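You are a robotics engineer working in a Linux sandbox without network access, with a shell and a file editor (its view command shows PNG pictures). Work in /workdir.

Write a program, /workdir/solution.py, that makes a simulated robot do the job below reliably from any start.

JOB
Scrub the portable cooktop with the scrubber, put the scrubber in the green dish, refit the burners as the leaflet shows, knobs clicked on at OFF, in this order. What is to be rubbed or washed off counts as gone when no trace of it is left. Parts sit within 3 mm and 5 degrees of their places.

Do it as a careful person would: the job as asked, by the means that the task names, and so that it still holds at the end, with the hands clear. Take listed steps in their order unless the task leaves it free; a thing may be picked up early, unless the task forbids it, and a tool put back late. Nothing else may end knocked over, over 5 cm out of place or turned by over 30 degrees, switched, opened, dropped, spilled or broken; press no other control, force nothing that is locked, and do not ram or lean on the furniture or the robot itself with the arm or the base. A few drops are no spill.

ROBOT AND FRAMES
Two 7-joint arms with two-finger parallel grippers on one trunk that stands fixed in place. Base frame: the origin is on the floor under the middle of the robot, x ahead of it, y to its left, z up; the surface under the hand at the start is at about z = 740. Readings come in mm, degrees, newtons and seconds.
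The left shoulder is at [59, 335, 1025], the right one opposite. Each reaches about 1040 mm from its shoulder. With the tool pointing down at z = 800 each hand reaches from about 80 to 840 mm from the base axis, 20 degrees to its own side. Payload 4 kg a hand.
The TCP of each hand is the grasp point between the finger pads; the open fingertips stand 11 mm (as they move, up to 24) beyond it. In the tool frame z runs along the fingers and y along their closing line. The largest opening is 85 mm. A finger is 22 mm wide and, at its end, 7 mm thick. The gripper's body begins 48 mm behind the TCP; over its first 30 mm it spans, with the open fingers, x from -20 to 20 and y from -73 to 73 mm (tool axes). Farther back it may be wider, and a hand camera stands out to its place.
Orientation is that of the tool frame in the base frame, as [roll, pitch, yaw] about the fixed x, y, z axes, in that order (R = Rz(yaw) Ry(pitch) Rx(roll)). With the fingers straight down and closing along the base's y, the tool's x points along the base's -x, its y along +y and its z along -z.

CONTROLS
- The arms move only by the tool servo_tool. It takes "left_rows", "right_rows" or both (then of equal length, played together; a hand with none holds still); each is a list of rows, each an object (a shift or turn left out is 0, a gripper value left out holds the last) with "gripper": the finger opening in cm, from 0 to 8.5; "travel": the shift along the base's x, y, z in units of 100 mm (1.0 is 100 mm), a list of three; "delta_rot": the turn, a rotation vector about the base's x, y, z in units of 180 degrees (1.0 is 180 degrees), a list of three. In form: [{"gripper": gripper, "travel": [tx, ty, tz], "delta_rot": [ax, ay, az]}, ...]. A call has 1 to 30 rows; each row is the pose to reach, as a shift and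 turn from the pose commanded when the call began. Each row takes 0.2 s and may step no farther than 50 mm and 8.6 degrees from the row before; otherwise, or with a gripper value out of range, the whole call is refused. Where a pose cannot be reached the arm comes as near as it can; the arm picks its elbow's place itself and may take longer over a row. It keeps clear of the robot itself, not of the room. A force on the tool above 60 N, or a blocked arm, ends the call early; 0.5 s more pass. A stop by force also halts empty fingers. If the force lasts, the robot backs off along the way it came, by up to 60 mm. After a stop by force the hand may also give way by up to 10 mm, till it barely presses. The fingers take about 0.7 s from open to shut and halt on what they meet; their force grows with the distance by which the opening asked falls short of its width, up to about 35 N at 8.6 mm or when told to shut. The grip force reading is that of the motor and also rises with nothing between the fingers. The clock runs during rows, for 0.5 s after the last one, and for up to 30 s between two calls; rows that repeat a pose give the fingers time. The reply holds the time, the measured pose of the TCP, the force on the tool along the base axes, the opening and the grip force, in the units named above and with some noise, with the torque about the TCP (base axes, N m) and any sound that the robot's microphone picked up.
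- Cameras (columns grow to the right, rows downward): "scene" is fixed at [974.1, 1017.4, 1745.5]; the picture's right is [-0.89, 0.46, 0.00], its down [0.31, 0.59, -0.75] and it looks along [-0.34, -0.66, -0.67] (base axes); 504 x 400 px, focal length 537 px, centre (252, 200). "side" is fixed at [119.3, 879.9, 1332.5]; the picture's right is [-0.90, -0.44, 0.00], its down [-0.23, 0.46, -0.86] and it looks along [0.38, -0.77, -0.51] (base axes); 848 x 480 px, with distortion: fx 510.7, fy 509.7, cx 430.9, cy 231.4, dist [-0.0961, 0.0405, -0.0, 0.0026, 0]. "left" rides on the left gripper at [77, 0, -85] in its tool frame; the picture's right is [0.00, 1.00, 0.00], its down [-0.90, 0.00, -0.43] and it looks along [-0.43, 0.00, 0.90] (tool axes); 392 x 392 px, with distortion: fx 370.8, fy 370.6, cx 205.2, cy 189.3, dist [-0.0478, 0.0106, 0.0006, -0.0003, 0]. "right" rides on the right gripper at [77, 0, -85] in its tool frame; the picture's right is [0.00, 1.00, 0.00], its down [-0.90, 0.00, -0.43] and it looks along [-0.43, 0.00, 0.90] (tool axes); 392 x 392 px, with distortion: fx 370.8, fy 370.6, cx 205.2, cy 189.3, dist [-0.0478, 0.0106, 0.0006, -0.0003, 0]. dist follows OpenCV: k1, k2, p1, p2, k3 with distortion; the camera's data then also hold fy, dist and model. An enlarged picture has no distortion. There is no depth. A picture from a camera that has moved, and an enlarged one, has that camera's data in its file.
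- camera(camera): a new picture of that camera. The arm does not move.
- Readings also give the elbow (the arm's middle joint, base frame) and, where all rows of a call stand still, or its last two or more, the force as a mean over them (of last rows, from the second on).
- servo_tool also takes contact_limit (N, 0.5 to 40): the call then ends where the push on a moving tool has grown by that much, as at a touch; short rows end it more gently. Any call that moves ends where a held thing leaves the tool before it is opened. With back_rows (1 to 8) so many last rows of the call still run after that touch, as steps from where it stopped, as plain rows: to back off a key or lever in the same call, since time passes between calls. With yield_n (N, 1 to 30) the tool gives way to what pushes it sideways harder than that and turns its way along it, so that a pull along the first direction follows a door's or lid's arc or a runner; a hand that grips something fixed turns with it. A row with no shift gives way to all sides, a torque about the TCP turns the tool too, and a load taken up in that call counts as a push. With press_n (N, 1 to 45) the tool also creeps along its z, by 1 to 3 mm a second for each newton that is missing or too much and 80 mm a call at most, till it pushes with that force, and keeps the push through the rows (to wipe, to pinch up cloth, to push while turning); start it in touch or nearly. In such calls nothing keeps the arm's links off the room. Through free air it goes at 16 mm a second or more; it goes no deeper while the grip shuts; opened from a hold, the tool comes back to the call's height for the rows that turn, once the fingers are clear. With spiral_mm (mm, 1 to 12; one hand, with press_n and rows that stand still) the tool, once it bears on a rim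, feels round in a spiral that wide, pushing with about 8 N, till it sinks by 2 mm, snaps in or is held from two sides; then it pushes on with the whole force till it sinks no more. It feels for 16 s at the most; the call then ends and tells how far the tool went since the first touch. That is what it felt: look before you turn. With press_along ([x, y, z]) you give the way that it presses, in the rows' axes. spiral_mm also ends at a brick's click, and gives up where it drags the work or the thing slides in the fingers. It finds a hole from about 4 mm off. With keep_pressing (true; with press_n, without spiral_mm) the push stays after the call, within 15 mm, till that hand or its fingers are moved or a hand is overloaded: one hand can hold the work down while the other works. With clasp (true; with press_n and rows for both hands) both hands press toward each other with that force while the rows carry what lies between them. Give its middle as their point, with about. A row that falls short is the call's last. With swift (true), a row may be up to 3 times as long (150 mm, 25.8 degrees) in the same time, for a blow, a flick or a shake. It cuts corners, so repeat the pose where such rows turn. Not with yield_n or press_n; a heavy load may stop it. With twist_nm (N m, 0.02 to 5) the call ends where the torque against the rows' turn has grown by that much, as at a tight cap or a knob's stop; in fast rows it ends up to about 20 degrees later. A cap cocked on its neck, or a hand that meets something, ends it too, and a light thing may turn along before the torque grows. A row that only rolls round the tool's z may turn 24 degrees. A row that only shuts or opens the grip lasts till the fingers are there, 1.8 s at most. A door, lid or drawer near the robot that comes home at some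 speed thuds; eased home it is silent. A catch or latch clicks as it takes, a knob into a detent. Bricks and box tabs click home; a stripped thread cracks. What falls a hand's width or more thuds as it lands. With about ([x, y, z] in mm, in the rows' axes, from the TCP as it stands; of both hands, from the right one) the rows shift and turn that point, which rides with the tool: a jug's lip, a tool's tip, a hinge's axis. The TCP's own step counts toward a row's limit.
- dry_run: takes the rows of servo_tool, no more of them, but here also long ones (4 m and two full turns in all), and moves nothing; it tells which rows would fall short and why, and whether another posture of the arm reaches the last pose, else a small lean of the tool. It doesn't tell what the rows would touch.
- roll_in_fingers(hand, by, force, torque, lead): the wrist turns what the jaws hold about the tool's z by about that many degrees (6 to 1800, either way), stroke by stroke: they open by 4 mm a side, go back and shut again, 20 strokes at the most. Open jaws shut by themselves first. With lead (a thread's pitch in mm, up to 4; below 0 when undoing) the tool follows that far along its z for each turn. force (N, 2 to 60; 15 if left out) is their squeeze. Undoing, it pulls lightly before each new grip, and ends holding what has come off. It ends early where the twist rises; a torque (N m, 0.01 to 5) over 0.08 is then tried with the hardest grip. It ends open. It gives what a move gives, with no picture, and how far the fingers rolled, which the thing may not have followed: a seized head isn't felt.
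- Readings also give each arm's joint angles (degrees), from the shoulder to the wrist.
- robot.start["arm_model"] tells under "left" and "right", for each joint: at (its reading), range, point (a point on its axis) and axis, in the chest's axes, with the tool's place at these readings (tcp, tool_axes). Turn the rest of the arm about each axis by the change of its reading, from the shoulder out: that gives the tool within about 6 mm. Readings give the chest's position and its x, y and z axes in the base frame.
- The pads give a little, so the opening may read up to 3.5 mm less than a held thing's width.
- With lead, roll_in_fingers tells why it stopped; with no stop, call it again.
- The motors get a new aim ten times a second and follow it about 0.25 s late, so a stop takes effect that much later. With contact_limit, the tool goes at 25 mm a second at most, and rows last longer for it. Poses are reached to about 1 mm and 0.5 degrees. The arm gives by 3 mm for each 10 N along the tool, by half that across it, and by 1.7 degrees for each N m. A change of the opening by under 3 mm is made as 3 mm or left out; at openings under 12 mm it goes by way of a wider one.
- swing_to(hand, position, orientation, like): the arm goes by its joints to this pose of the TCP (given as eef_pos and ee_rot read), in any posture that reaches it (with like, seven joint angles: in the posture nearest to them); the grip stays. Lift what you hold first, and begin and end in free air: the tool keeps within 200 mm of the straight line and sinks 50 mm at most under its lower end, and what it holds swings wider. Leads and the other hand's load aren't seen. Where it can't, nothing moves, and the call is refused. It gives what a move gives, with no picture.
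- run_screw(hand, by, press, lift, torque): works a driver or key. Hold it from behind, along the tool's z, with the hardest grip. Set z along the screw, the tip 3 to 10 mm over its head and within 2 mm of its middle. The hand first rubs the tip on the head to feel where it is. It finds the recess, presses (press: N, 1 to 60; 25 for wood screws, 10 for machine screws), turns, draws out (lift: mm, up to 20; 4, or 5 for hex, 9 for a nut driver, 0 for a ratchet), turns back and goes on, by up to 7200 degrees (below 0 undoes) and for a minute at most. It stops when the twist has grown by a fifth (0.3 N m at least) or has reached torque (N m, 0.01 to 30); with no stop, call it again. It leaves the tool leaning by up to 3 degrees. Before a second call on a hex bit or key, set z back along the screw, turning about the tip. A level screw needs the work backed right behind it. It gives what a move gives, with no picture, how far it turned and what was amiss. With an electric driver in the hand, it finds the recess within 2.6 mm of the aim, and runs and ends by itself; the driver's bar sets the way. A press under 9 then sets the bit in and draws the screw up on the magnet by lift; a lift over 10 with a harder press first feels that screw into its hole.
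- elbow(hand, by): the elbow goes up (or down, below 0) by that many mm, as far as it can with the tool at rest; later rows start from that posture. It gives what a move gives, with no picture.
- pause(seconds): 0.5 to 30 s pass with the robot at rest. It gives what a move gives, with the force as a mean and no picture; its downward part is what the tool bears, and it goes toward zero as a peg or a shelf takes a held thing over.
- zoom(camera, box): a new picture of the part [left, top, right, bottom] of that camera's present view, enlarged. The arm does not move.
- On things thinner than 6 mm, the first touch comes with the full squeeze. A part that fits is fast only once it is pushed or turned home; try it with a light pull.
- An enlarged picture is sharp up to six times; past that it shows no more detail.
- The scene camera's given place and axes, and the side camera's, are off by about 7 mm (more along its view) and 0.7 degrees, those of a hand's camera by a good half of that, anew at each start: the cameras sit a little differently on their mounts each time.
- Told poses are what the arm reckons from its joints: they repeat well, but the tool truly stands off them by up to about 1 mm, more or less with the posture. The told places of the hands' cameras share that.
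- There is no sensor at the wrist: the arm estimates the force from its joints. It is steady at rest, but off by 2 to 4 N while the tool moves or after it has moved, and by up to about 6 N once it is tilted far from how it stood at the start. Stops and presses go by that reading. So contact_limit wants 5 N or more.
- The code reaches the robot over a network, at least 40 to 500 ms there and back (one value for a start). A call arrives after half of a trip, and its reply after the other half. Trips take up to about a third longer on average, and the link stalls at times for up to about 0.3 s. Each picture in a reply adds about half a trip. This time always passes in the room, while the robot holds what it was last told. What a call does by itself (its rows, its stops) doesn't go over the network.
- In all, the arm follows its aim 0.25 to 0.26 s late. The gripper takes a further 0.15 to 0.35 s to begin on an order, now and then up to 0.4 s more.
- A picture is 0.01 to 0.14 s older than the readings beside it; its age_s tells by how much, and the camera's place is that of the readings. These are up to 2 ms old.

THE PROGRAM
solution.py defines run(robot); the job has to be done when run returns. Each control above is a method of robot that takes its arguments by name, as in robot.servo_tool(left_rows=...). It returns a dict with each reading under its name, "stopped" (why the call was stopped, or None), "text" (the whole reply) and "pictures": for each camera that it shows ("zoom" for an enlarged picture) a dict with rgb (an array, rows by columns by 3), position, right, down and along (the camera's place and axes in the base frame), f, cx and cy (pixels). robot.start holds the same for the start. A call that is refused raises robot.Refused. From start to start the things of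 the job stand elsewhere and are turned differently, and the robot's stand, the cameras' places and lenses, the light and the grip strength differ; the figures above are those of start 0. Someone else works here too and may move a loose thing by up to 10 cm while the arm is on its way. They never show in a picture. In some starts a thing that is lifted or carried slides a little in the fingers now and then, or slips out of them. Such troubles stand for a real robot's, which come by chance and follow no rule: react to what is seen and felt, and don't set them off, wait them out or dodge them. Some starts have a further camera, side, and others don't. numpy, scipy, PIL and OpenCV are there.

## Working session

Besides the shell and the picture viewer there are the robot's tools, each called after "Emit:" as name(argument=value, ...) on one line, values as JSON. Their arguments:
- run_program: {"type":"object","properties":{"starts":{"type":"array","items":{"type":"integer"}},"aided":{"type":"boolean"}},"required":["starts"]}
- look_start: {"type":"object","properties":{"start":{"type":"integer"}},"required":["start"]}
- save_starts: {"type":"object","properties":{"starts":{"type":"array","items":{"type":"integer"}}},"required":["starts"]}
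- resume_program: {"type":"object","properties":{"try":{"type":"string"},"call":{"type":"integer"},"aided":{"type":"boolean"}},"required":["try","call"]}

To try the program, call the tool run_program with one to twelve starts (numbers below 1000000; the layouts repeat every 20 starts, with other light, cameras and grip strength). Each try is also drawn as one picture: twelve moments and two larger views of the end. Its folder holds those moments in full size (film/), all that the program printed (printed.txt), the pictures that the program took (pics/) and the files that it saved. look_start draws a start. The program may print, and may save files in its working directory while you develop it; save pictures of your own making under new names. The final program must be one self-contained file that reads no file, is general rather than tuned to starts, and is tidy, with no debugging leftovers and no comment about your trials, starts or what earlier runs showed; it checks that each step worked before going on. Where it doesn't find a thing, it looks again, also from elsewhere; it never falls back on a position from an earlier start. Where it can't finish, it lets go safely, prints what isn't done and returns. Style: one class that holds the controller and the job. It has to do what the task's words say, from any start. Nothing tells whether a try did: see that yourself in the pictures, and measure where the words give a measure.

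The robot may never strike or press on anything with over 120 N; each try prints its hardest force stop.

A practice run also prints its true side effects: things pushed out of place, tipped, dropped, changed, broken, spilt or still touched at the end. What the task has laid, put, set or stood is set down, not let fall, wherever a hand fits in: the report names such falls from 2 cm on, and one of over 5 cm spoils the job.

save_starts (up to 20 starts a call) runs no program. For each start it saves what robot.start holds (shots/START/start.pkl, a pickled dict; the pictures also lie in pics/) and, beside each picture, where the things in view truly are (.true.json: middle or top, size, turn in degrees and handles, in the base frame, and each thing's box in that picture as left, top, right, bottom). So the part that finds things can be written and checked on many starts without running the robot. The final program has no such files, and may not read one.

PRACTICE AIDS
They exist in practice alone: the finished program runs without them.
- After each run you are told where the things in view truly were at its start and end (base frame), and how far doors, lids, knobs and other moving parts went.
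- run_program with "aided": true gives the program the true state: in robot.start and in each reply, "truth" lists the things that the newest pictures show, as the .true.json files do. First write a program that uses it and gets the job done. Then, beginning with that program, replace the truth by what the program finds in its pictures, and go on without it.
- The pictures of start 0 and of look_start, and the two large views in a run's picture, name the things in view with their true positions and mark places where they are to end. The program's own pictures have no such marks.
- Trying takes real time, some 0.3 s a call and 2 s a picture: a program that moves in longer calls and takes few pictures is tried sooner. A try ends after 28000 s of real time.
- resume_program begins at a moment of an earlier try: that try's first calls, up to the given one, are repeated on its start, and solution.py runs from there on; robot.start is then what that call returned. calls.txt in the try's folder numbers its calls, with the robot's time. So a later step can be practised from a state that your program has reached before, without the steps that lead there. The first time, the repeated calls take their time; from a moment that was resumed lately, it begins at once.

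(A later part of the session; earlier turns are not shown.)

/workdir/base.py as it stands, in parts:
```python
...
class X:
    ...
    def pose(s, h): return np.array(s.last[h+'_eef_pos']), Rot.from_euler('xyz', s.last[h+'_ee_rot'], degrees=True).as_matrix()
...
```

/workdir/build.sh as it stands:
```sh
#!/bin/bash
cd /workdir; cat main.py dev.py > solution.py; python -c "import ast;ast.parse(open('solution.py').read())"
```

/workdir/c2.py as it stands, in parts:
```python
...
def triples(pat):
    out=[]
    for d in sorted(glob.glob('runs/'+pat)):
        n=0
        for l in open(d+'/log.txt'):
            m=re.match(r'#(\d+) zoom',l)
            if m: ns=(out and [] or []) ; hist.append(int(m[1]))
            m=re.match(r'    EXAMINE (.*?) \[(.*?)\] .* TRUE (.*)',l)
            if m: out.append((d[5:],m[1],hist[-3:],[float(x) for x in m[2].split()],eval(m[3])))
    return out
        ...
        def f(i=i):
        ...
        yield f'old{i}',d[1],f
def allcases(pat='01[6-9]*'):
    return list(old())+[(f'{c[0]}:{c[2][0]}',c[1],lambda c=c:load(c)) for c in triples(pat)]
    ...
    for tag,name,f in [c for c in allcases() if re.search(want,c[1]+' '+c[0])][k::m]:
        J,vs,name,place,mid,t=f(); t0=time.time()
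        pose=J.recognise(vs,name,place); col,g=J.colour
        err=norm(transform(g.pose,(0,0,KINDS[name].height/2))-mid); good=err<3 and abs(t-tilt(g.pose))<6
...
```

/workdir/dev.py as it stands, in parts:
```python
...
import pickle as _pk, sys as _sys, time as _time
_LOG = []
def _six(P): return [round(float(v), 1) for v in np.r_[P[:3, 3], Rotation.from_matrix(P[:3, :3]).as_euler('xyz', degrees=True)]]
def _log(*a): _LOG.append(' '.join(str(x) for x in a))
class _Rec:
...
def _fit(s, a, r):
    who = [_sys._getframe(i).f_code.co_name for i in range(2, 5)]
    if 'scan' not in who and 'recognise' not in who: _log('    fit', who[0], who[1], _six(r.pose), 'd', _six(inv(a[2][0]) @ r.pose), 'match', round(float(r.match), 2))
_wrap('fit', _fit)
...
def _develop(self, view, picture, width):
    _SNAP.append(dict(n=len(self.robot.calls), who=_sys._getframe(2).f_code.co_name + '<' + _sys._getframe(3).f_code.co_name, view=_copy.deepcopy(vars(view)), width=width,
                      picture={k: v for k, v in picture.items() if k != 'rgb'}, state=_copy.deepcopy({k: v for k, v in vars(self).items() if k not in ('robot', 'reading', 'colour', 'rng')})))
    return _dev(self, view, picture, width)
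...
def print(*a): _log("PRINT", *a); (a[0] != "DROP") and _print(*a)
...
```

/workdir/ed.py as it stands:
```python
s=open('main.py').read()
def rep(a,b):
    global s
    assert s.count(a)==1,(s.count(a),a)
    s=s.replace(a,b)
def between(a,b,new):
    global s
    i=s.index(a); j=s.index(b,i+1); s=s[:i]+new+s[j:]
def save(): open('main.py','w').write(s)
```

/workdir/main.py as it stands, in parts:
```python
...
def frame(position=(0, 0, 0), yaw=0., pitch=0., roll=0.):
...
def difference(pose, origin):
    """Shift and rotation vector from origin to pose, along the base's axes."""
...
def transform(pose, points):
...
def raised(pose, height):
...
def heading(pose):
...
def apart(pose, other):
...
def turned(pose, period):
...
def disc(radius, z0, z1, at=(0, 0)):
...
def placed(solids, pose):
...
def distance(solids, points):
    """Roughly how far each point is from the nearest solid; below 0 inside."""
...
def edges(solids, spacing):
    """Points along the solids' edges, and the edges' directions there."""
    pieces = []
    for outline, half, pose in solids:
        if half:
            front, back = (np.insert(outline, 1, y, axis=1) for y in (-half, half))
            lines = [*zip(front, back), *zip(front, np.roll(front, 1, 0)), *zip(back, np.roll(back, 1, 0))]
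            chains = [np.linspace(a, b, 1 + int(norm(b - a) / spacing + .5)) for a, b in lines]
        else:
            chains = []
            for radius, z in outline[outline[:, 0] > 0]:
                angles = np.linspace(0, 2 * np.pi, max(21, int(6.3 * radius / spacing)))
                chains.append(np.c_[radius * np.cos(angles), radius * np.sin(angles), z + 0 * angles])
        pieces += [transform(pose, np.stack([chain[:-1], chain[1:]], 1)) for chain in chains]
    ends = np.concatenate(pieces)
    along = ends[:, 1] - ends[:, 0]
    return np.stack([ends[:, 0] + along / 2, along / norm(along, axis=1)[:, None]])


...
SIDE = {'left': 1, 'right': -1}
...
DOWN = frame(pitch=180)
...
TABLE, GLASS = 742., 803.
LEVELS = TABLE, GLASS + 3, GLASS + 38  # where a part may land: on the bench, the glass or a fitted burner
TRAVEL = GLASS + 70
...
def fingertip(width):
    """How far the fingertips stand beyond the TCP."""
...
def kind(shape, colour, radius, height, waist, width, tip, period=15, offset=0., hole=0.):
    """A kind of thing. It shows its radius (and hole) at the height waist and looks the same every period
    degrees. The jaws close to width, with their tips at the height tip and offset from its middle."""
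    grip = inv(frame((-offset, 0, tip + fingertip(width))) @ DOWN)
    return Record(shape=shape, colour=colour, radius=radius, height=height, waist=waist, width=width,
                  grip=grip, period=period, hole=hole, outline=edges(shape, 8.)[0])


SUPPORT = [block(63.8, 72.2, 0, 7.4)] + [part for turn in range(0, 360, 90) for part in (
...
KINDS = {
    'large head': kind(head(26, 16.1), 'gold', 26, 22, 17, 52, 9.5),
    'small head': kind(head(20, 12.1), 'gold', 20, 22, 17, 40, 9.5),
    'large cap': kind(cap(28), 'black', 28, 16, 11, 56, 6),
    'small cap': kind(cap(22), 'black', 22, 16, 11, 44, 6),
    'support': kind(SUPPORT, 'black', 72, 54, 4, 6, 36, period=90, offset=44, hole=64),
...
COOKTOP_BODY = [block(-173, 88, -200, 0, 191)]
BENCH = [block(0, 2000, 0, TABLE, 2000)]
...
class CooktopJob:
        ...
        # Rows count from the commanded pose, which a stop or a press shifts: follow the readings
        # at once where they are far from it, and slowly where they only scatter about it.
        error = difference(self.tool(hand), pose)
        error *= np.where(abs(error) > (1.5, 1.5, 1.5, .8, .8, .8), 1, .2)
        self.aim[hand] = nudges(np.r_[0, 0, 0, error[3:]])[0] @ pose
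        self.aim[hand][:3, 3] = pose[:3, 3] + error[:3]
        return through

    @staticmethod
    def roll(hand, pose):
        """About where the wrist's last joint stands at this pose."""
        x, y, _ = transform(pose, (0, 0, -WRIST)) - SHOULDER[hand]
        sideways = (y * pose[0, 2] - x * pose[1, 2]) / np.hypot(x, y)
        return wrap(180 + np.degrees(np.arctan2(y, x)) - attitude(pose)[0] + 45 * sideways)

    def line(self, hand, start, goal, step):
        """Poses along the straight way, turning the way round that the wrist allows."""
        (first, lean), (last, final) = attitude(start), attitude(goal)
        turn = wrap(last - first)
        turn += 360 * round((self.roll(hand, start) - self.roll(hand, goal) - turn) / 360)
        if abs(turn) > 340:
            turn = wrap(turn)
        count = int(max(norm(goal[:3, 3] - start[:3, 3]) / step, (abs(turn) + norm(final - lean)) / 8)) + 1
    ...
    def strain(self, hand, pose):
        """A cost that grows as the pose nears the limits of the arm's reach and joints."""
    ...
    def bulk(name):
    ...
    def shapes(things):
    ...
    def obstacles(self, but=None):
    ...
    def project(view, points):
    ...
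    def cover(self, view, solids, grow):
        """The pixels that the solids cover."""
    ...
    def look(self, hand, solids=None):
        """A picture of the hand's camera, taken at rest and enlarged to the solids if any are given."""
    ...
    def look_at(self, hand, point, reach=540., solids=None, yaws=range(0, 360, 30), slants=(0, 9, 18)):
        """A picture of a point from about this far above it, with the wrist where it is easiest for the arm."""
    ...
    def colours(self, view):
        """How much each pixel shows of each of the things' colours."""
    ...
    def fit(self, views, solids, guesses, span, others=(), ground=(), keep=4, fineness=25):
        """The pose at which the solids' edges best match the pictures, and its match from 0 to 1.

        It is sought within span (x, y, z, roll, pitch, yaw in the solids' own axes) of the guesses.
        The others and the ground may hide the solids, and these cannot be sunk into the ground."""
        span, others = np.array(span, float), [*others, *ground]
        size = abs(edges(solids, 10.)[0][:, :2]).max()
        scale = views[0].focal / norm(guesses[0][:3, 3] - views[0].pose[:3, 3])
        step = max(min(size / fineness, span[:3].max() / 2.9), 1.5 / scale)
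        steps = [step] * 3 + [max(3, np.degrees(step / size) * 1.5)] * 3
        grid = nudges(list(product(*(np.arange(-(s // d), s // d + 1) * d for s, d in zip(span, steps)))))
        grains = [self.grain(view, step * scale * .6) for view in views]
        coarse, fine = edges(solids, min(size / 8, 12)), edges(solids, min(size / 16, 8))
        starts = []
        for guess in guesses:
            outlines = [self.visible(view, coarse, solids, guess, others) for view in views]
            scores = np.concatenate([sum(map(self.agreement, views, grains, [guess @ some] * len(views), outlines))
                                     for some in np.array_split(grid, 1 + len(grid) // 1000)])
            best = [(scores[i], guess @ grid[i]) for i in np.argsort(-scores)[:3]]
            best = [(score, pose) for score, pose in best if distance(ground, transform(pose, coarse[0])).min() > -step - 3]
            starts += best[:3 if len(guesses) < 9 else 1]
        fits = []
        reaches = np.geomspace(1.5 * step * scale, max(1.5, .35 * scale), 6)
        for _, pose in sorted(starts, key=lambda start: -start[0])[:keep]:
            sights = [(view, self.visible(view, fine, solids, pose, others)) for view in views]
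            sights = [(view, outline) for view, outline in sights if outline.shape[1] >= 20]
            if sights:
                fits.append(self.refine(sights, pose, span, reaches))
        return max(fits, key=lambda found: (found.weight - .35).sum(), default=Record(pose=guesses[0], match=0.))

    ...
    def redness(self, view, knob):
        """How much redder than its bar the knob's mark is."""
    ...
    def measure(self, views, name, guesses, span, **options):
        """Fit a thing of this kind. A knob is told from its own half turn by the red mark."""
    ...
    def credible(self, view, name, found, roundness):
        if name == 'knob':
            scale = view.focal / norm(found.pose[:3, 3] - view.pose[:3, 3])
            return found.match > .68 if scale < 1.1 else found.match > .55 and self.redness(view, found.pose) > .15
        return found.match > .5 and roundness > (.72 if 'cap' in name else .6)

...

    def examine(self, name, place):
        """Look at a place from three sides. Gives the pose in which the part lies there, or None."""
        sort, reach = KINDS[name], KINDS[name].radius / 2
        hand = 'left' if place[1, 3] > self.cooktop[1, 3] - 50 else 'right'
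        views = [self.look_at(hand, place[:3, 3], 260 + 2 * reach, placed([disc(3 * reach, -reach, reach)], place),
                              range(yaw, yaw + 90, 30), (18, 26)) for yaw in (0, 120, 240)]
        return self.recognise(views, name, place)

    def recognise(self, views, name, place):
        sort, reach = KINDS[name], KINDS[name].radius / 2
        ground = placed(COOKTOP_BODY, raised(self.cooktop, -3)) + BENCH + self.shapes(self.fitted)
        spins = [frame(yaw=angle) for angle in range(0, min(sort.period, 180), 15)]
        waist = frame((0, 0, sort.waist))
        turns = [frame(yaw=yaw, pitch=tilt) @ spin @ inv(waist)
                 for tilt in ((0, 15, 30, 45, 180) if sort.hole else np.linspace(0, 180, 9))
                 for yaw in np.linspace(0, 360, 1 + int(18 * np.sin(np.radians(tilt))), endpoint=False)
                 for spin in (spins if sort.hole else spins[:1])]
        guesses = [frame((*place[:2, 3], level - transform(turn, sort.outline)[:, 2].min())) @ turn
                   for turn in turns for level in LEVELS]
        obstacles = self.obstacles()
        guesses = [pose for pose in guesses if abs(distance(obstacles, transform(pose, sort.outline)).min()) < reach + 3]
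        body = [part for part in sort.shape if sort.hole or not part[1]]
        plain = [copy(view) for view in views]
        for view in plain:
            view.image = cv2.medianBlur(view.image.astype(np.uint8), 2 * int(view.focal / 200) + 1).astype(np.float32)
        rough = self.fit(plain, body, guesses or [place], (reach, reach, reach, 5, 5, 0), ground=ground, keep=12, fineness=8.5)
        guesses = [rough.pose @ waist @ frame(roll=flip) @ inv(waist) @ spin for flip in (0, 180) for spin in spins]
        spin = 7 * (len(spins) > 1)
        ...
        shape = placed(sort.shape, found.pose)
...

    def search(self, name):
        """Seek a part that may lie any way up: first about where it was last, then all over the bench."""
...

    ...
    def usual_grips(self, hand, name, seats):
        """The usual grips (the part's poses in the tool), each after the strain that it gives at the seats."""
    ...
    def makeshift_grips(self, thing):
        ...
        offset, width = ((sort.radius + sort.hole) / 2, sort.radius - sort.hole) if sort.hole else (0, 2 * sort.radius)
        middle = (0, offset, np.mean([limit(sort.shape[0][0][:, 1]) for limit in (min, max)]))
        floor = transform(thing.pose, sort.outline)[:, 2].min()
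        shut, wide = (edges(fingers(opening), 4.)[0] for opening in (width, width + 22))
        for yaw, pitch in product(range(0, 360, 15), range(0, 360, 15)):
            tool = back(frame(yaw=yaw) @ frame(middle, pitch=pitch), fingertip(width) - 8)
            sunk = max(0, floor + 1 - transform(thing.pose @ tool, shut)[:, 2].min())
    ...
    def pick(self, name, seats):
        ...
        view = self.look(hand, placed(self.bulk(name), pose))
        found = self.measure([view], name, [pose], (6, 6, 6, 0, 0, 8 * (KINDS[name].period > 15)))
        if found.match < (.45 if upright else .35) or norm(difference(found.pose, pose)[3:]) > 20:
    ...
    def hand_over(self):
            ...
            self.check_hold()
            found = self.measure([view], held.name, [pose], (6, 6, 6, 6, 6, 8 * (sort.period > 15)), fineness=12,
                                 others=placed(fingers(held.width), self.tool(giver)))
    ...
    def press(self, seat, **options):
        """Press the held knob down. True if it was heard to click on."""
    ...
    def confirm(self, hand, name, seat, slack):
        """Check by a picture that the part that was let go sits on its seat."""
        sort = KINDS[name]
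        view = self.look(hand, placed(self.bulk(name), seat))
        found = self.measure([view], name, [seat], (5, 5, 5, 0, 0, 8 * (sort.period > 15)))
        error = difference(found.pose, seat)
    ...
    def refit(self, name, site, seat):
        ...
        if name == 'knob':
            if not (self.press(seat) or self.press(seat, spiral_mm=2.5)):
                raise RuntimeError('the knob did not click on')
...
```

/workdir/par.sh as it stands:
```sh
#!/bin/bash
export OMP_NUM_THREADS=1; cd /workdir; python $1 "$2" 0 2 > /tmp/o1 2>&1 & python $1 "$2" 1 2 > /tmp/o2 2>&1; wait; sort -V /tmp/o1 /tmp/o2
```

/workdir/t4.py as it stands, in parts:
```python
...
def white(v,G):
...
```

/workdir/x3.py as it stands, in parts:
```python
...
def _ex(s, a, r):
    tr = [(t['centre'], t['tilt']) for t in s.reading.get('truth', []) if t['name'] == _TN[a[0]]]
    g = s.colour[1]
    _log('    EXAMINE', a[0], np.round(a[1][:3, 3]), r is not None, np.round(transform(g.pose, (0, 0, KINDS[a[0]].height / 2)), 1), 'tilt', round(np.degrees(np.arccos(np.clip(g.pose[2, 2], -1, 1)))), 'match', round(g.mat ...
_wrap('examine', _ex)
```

View /workdir/v/a.png

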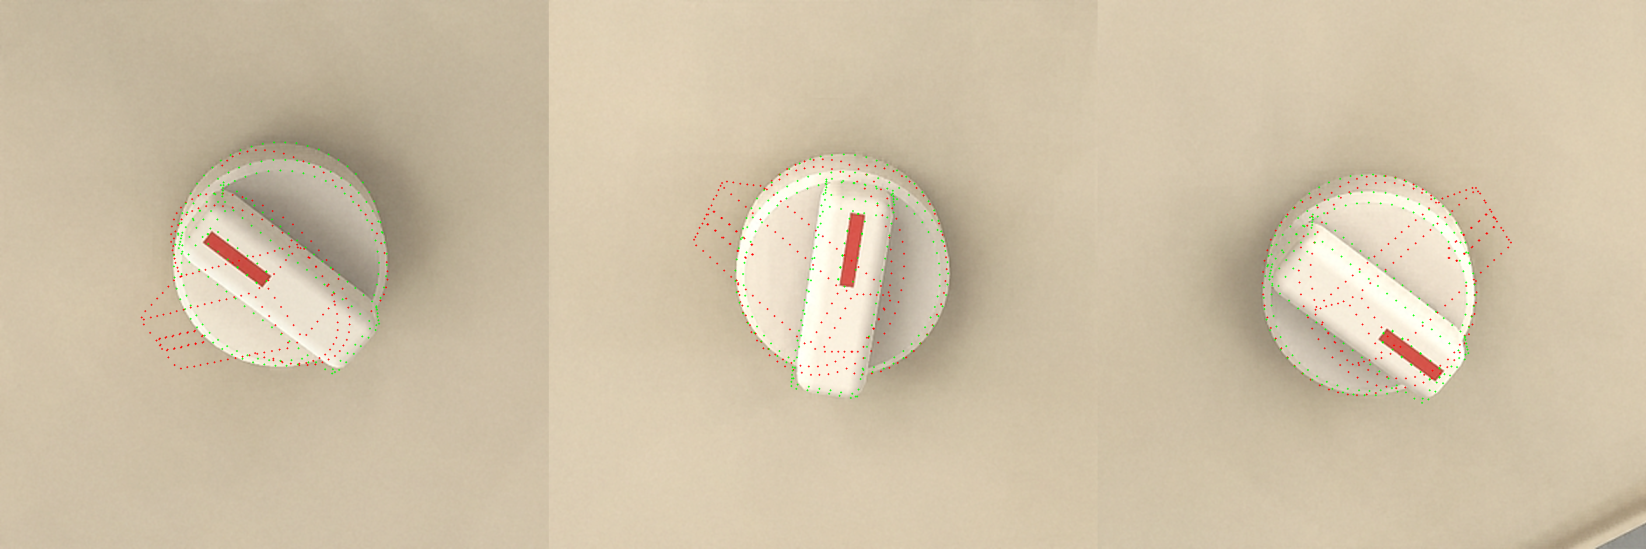

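```bash
cd /workdir && cat > c8.py <<'E'
import c2, main as M, sys
from main import *
J,vs,name,place,mid,t=[c for c in c2.allcases('018_start25*') if c[0]=='018_start25:360'][0][2]()
sort=KINDS[name]; body=[p for p in sort.shape if not p[1]]
print(place[:3,3],mid)
ag=J.agreement
for ground in ([],BENCH):
    r=J.fit(vs,body,[frame((*place[:2,3],TABLE))],(9.5,9.5,9.5,5,5,0),ground=ground,keep=12,fineness=8.5); print(np.round(r.pose[:3,3],1),r.match)
print(distance(J.obstacles(),transform(frame((*place[:2,3],TABLE)),sort.outline)).min())
E
python c8.py
```

```text
[528. 402. 756.] [525. 400. 758.]
[525.8 400.  743.4] 0.7156001220207322
[525.8 400.  743.4] 0.7156001220207322
-0.10000000000002274
```

```bash
cd /workdir && sed -i 's/ground=ground, keep=12, fineness=8.5)/ground=ground, keep=40, fineness=8.5)/' main.py && python c3.py 018_start25:360 | awk '{print NR": "$0}' | grep -E " 0\.[5-9][0-9]* [0-9]+$|: [0-9]" | head; python - <<'E'
import c2, main as M, sys, cv2
from main import *
from copy import copy
J,vs,name,place,mid,t=[c for c in c2.allcases('018_start25*') if c[0]=='018_start25:360'][0][2]()
sort=KINDS[name]; body=[p for p in sort.shape if not p[1]]
plain = [copy(view) for view in vs]
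for view in plain:
    print(2 * int(view.focal / 200) + 1)
    view.image = cv2.medianBlur(view.image.astype(np.uint8), 2 * int(view.focal / 200) + 1).astype(np.float32)
r=J.fit(plain,body,[frame((*place[:2,3],TABLE))],(9.5,9.5,9.5,5,5,0),ground=BENCH,keep=12,fineness=8.5); print(np.round(r.pose[:3,3],1),r.match)
E
```

```text
16:       [525.8 399.8 758.3] 0 0 -> [525.9 399.9 757.9] 1 -66 0.57 732
22:       [525.8 399.8 747. ] 180 0 -> [525.8 400.1 742.5] 179 135 0.64 570
41: 95 [525.8 400.1 742.5] 179 0.64 570
42: 24 [525.8 400.1 742.5] 179 0.0 0
43: 1 [525.8 400.1 742.5] 179 0.0 0
44: 1 [525.8 400.1 742.5] 179 0.0 0
46:       [525.6 400.2 757.3] 0 0 -> [525.9 400.  757.5] 1 35 0.68 1319
47:       [525.9 399.7 758. ] 0 0 -> [525.8 400.  757.3] 1 -153 0.56 1321
48:       [525.6 400.2 757.3] 0 0 -> [525.9 400.  757.3] 0 24 0.59 1319
49:       [525.9 399.7 758. ] 0 0 -> [525.8 399.9 757.3] 1 -147 0.53 1321
11
11
11
[525.8 400.  743.9] 0.5719933554431423
```

```bash
cd /workdir && python - <<'E'
import ed
ed.rep("""    grip = inv(frame((-offset, 0, tip + fingertip(width))) @ DOWN)
    return Record(shape=shape, colour=colour, radius=radius, height=height, waist=waist, width=width,
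                  grip=grip, period=period, hole=hole, outline=edges(shape, 8.)[0])
""","""    grip = inv(frame((-offset, 0, tip + fingertip(width))) @ DOWN)
    rim = shape[0][0][:, 1]
    return Record(shape=shape, colour=colour, radius=radius, height=height, waist=waist, width=width, grip=grip,
                  period=period, hole=hole, rim=(rim.min() + rim.max()) / 2, outline=edges(shape, 8.)[0])
""")
ed.rep("""        middle = (0, offset, np.mean([limit(sort.shape[0][0][:, 1]) for limit in (min, max)]))
""","")
ed.rep("frame(middle, pitch=pitch)","frame((0, offset, sort.rim), pitch=pitch)")
ed.rep("guesses = [rough.pose @ waist @ frame(roll=flip) @ inv(waist) @ spin for flip in (0, 180) for spin in spins]",
"guesses = [rough.pose @ flip @ spin for flip in (frame(), frame((0, 0, 2 * sort.rim), roll=180)) for spin in spins]")
ed.rep("keep=40","keep=24")
ed.rep("""        waist = frame((0, 0, sort.waist))
        turns = [frame(yaw=yaw, pitch=tilt) @ spin @ inv(waist)
""","""        turns = [frame(yaw=yaw, pitch=tilt) @ spin @ frame((0, 0, -sort.waist))
""")
ed.save()
E
sed -i "s/def allcases(pat='01\[6-9\]\*')/def allcases(pat='0[1-9][0-9]*')/; s/for d in sorted(glob.glob('runs\/'+pat)):/for d in sorted(d for d in glob.glob('runs\/'+pat) if d>'runs\/016'):/" c2.py
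python - <<'E'
s=open('/workdir/c2.py').read()
s=s.replace("J,vs,name,place,mid,t=f(); t0=time.time()","J,vs,name,place,mid,t=f(); t0=time.time()\n        if norm(place[:2,3]-mid[:2])>KINDS[name].radius*.6 and len(sys.argv)<5: continue")
open('/workdir/c2.py','w').write(s)
E
(./par.sh c2.py "^(knob|scrubber|small|large)" > /tmp/reg.txt 2>&1 &) ; sleep 575; cat /tmp/o1 /tmp/o2 | wc -l
```

```text
90
```

```bash
cd /workdir && sleep 30; pgrep -f c2.py; sort -V /tmp/o1 /tmp/o2 | awk '{m=$0; sub(/.*match /,"",m); split(m,a," "); if ($0 ~ /missed|WRONG|REJECTED|Error|Trace/ || a[1]<0.56) print}' | cut -c1-130; cat /tmp/o1 /tmp/o2 | wc -l; sort -V /tmp/o1 /tmp/o2 | grep knob | cut -c1-100
```

```text
018_start29:634 knob off 1 tilt 0 13 err 4.5 match 0.0 n 0 col 0.4 False 13 s missed
018_start29:871 knob off 1 tilt 0 5 err 1.9 match 0.35 n 205 col 0.48 False 14 s REJECTED
018_start31:79 scrubber off 1 tilt 0 3 err 0.8 match 0.52 n 1209 col 0.94 True 10 s 
90
017_start21:332 knob off 0 tilt 0 0 err 0.5 match 0.62 n 1314 col 0.76 True 15 s 
017_start28:321 knob off 2 tilt 131 131 err 1.3 match 0.57 n 851 col 0.61 True 16 s 
018_start23:386 knob off 1 tilt 0 0 err 0.3 match 0.69 n 1310 col 0.59 True 15 s 
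018_start25:360 knob off 4 tilt 0 0 err 1.0 match 0.69 n 1316 col 0.54 True 14 s 
018_start25:414 knob off 1 tilt 0 0 err 1.3 match 0.69 n 1317 col 0.54 True 14 s 
018_start25:456 knob off 2 tilt 0 1 err 0.9 match 0.61 n 1179 col 0.61 True 15 s 
018_start27:313 knob off 2 tilt 0 1 err 1.8 match 0.72 n 1301 col 0.68 True 16 s 
018_start29:634 knob off 1 tilt 0 13 err 4.5 match 0.0 n 0 col 0.4 False 13 s missed
018_start29:871 knob off 1 tilt 0 5 err 1.9 match 0.35 n 205 col 0.48 False 14 s REJECTED
018_start31:298 knob off 1 tilt 0 0 err 0.8 match 0.65 n 1320 col 0.71 True 14 s 
018_start34:527 knob off 5 tilt 131 131 err 1.4 match 0.65 n 813 col 0.28 True 15 s 
old3 knob off 4 tilt 131 131 err 0.8 match 0.66 n 620 col 0.71 True 7 s 
old4 knob off 0 tilt 0 0 err 0.3 match 0.7 n 888 col 0.69 True 7 s 
old11 knob off 2 tilt 0 1 err 1.3 match 0.68 n 855 col 0.65 True 7 s 
old12 knob off 3 tilt 17 16 err 0.8 match 0.66 n 849 col 0.51 True 8 s 
old19 knob off 0 tilt 0 1 err 1.0 match 0.66 n 856 col 0.48 True 7 s 
old20 knob off 2 tilt 16 16 err 0.9 match 0.64 n 872 col 0.5 True 8 s 
old27 knob off 1 tilt 19 18 err 0.6 match 0.66 n 856 col 0.46 True 7 s 
old28 knob off 8 tilt 180 180 err 0.9 match 0.73 n 445 col 0.54 True 6 s 
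old36 knob off 0 tilt 0 1 err 0.5 match 0.69 n 877 col 0.4 True 6 s 
```

```bash
cd /workdir && python - <<'E'
import ed
ed.between("    def examine(self, name, place):","    def search(self, name):",'''    def resting_poses(self, name, place):
        """The ways up in which a part might lie at a place, upon whatever is there."""
        sort, obstacles = KINDS[name], self.obstacles()
        for tilt in (0, 15, 30, 45, 180) if sort.hole else np.linspace(0, 180, 9):
            yaws = np.linspace(0, 360, 1 + int(18 * np.sin(np.radians(tilt))), endpoint=False)
            for yaw, spin, level in product(yaws, range(0, sort.period if sort.hole else 1, 15), LEVELS):
                pose = frame((*place[:2, 3], 0), yaw, tilt) @ frame((0, 0, -sort.waist), spin)
                pose = raised(pose, level - transform(pose, sort.outline)[:, 2].min())
                if abs(distance(obstacles, transform(pose, sort.outline)).min()) < sort.radius / 2 + 3:
                    yield pose

    def recognise(self, views, name, place):
        """The pose of the part that the views show about a place, or None if it isn't there.
        Its round body is sought first, in pictures rid of fine detail, and then the whole of it."""
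        sort, reach = KINDS[name], KINDS[name].radius / 2
        ground = placed(COOKTOP_BODY, raised(self.cooktop, -3)) + BENCH + self.shapes(self.fitted)
        plain = [copy(view) for view in views]
        for view in plain:
            view.image = np.float32(cv2.medianBlur(np.uint8(view.image), 2 * int(view.focal / 200) + 1))
        body = [part for part in sort.shape if sort.hole or not part[1]]
        found = self.fit(plain, body, [*self.resting_poses(name, place)] or [place], (reach, reach, reach, 5, 5, 0),
                         ground=ground, keep=24, fineness=8.5)
        guesses = [found.pose @ flip @ frame(yaw=spin) for flip in (frame(), frame((0, 0, 2 * sort.rim), roll=180))
                   for spin in range(0, min(sort.period, 180), 15)]
        found = self.fit(views, sort.shape, guesses, (3, 3, 3, 5, 5, sort.spin), ground=ground, keep=6, fineness=10)
        found = self.measure(views, name, [found.pose], (*[reach / 6] * 3, 7, 7, sort.spin), ground=ground)
        shape = placed(sort.shape, found.pose)
        colour = max(np.average(self.colours(view)[sort.colour], weights=self.cover(view, shape, 0) + 1e-6)
                     for view in views)
        twins = [thing for thing in self.fitted + [thing for thing in self.loose if thing.name != name]
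                 if KINDS[thing.name].colour == sort.colour and norm(difference(thing.pose, found.pose)[:3]) < 12]
        return found.pose if found.match > .46 and colour > .08 and not twins else None

    def examine(self, name, place):
        """Look closely at a place from three sides for the part."""
        radius = KINDS[name].radius
        hand = 'left' if place[1, 3] > self.cooktop[1, 3] - 50 else 'right'
        region = placed([disc(1.5 * radius, -radius / 2, radius / 2)], place)
        views = [self.look_at(hand, place[:3, 3], 260 + radius, region, range(yaw, yaw + 90, 30), (18, 26))
                 for yaw in (0, 120, 240)]
        return self.recognise(views, name, place)

''')
ed.rep("period=period, hole=hole, rim=(rim.min() + rim.max()) / 2, outline=edges(shape, 8.)[0])",
"period=period, spin=8 * (period > 15), hole=hole, rim=(rim.min() + rim.max()) / 2,\n                  outline=edges(shape, 8.)[0])")
ed.rep("(6, 6, 6, 0, 0, 8 * (KINDS[name].period > 15))","(6, 6, 6, 0, 0, KINDS[name].spin)")
ed.rep("(6, 6, 6, 6, 6, 8 * (sort.period > 15))","(6, 6, 6, 6, 6, sort.spin)")
ed.rep("(5, 5, 5, 0, 0, 8 * (sort.period > 15))","(5, 5, 5, 0, 0, KINDS[name].spin)")
ed.rep("""        sort = KINDS[name]
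        view = self.look(hand, placed(self.bulk(name), seat))""","""        view = self.look(hand, placed(self.bulk(name), seat))""")
ed.save()
s=open('x3.py').read()
s=s.replace("g = s.colour[1]","g = s._found").replace("'col', round(s.colour[0], 2), ","")
s+="\n_wrap('measure', lambda s, a, r: setattr(s, '_found', r))\n"
open('x3.py','w').write(s)
s=open('dev.py').read()
s=s.replace("'colour', 'rng'","'_found', 'rng'").replace("if 'scan' not in who and 'recognise' not in who","if 'scan' not in who and 'recognise' not in who")
s=s.replace("who = [_sys._getframe(i).f_code.co_name for i in range(2, 5)]\n    if 'scan'","who = [_sys._getframe(i).f_code.co_name for i in range(2, 6)]\n    if 'scan'")
open('dev.py','w').write(s)
s=open('c2.py').read()
s=s.replace("pose=J.recognise(vs,name,place); col,g=J.colour","mm=J.measure; G=[]; J.measure=lambda *a,**k:(G.append(mm(*a,**k)),G[-1])[1]\n        pose=J.recognise(vs,name,place); col,g=0,G[-1]")
open('c2.py','w').write(s)
E
awk 'length>120{print FILENAME":"FNR": "$0}' main.py; grep -n "heading\|def press" main.py
```

```text
main.py:390:         return self.strain(hand, pose) + self.strain(hand, raised(pose, max(0, TRAVEL + 70 - pose[2, 3]))) + 5 * crowding
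main.py:461:         r, g, b = np.log((view.image / white * white.mean() + 4) / (white.mean() + 4), dtype=np.float32).transpose(2, 0, 1)
main.py:521:             best = [(score, pose) for score, pose in best if distance(ground, transform(pose, coarse[0])).min() > -step - 3]
main.py:545:         return outline[0], pixels[0] + place[chosen][:, None] * normals[0], normals[0], place[chosen], merit[chosen], slopes
main.py:742:                     gap = norm(known - self.project(view, sight[0]), axis=1).min() * norm(sight[-1] - sight[0]) / view.focal
main.py:743:                     yield Record(place=place, score=score * (.4 if gap < 15 + sort.radius / 4 else 1) - apart(place, self.last) / 300)
main.py:790:             return suspect.score - .6 * sum(apart(suspect.place, place) < KINDS[name].radius / 2 for place in self.tried)
main.py:835:             options = [(later, hand, grip, sort.width, pose) for hand in SIDE for pose in turned(thing.pose, sort.period)
main.py:841:                 crowding = min(self.crowding(name, grip, width, usual) for usual in turned(sort.grip, min(sort.period, 180)))
main.py:902:             strain = self.strain(giver, pose @ inv(held.grip)) + self.strain(taker, pose @ inv(usual)) - 1e3 * pose[2, 2]
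57:def heading(pose):
983:    def press(self, seat, **options):
```

```bash
cd /workdir && python - <<'E'
import ed
ed.rep('''def heading(pose):
    return np.degrees(np.arctan2(-pose[0, 1], pose[1, 1]))


''','')
ed.rep("""        return self.strain(hand, pose) + self.strain(hand, raised(pose, max(0, TRAVEL + 70 - pose[2, 3]))) + 5 * crowding
""","""        above = raised(pose, max(0, TRAVEL + 70 - pose[2, 3]))
        return self.strain(hand, pose) + self.strain(hand, above) + 5 * crowding
""")
ed.rep("""        r, g, b = np.log((view.image / white * white.mean() + 4) / (white.mean() + 4), dtype=np.float32).transpose(2, 0, 1)
""","""        balanced = (view.image / white * white.mean() + 4) / (white.mean() + 4)
        r, g, b = np.log(balanced, dtype=np.float32).transpose(2, 0, 1)
""")
ed.rep("""            best = [(scores[i], guess @ grid[i]) for i in np.argsort(-scores)[:3]]
            best = [(score, pose) for score, pose in best if distance(ground, transform(pose, coarse[0])).min() > -step - 3]
""","""            best = [(scores[i], guess @ grid[i]) for i in np.argsort(-scores)[:3]
                    if distance(ground, transform(guess @ grid[i], coarse[0])).min() > -step - 3]
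""")
ed.rep("""        return outline[0], pixels[0] + place[chosen][:, None] * normals[0], normals[0], place[chosen], merit[chosen], slopes
""","""        error = place[chosen]
        return outline[0], pixels[0] + error[:, None] * normals[0], normals[0], error, merit[chosen], slopes
""")
ed.rep("""                    gap = norm(known - self.project(view, sight[0]), axis=1).min() * norm(sight[-1] - sight[0]) / view.focal
                    yield Record(place=place, score=score * (.4 if gap < 15 + sort.radius / 4 else 1) - apart(place, self.last) / 300)
""","""                    gap = norm(known - self.project(view, sight[0]), axis=1).min() / self.scale(view, place)
                    score *= .4 if gap < 15 + sort.radius / 4 else 1
                    yield Record(place=place, score=score - apart(place, self.last) / 300)
""")
ed.rep("""    @staticmethod
    def sample(image, pixels):""","""    @staticmethod
    def scale(view, pose):
        \"\"\"Pixels per mm at a pose.\"\"\"
        return view.focal / norm(pose[:3, 3] - view.pose[:3, 3])

    @staticmethod
    def sample(image, pixels):""")
ed.rep("scale = views[0].focal / norm(guesses[0][:3, 3] - views[0].pose[:3, 3])","scale = self.scale(views[0], guesses[0])")
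ed.rep("""        if name == 'knob':
            scale = view.focal / norm(found.pose[:3, 3] - view.pose[:3, 3])
            return found.match > .68 if scale < 1.1 else found.match > .55 and self.redness(view, found.pose) > .15
        return""","""        if name == 'knob' and self.scale(view, found.pose) < 1.1:
            return found.match > .68
        if name == 'knob':
            return found.match > .55 and self.redness(view, found.pose) > .15
        return""")
ed.rep("""            return suspect.score - .6 * sum(apart(suspect.place, place) < KINDS[name].radius / 2 for place in self.tried)
""","""            misses = sum(apart(suspect.place, place) < KINDS[name].radius / 2 for place in self.tried)
            return suspect.score - .6 * misses
""")
ed.rep("""            options = [(later, hand, grip, sort.width, pose) for hand in SIDE for pose in turned(thing.pose, sort.period)
                       for later, grip in self.usual_grips(hand, name, seats)]
""","""            options = [(later, hand, grip, sort.width, pose) for hand in SIDE
                       for later, grip in self.usual_grips(hand, name, seats)
                       for pose in turned(thing.pose, sort.period)]
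""")
ed.rep("""                crowding = min(self.crowding(name, grip, width, usual) for usual in turned(sort.grip, min(sort.period, 180)))
""","""                crowding = min(self.crowding(name, grip, width, usual)
                               for usual in turned(sort.grip, min(sort.period, 180)))
""")
ed.rep("""            strain = self.strain(giver, pose @ inv(held.grip)) + self.strain(taker, pose @ inv(usual)) - 1e3 * pose[2, 2]
            plans.append((strain + self.crowding(held.name, held.grip, held.width, usual), pose, usual))
""","""            strain = self.strain(giver, pose @ inv(held.grip)) + self.strain(taker, pose @ inv(usual))
            crowding = self.crowding(held.name, held.grip, held.width, usual)
            plans.append((strain + crowding - 1e3 * pose[2, 2], pose, usual))
""")
ed.rep("def press(self, seat, **options):","def press(self, **options):")
ed.rep("self.press(seat) or self.press(seat, spiral_mm=2.5)","self.press() or self.press(spiral_mm=2.5)")
ed.rep("""            front, back = (np.insert(outline, 1, y, axis=1) for y in (-half, half))
            lines = [*zip(front, back), *zip(front, np.roll(front, 1, 0)), *zip(back, np.roll(back, 1, 0))]
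""","""            near, far = (np.insert(outline, 1, y, axis=1) for y in (-half, half))
            lines = [*zip(near, far), *zip(near, np.roll(near, 1, 0)), *zip(far, np.roll(far, 1, 0))]
""")
ed.save()
s=open('dev.py').read()
s=s.replace("_LOG = []\n","_LOG = []\ndef heading(pose): return np.degrees(np.arctan2(-pose[0, 1], pose[1, 1]))\n")
open('dev.py','w').write(s)
E
awk 'length>120{print FILENAME":"FNR": "$0}' main.py; python -m pyflakes main.py 2>&1 | head; ./par.sh c2.py "old[0-7]$" | cut -c1-100; ./build.sh; cp main.py main_v5.py
```

```text
python3.13: No module named pyflakes
old0 small head off 1 tilt 0 1 err 0.6 match 0.77 n 818 col 0 True 5 s 
old1 large cap off 3 tilt 0 0 err 0.5 match 0.72 n 297 col 0 True 3 s 
old2 small cap off 0 tilt 158 159 err 0.7 match 0.56 n 370 col 0 True 3 s 
old3 knob off 4 tilt 131 131 err 0.8 match 0.66 n 620 col 0 True 7 s 
old4 knob off 0 tilt 0 0 err 0.3 match 0.7 n 888 col 0 True 7 s 
old5 scrubber off 9 tilt 113 114 err 0.5 match 0.69 n 831 col 0 True 10 s 
old6 support off 10 tilt 41 41 err 1.1 match 0.69 n 1004 col 0 True 28 s 
old7 support off 26 tilt 40 40 err 0.6 match 0.56 n 1028 col 0 True 26 s 
```

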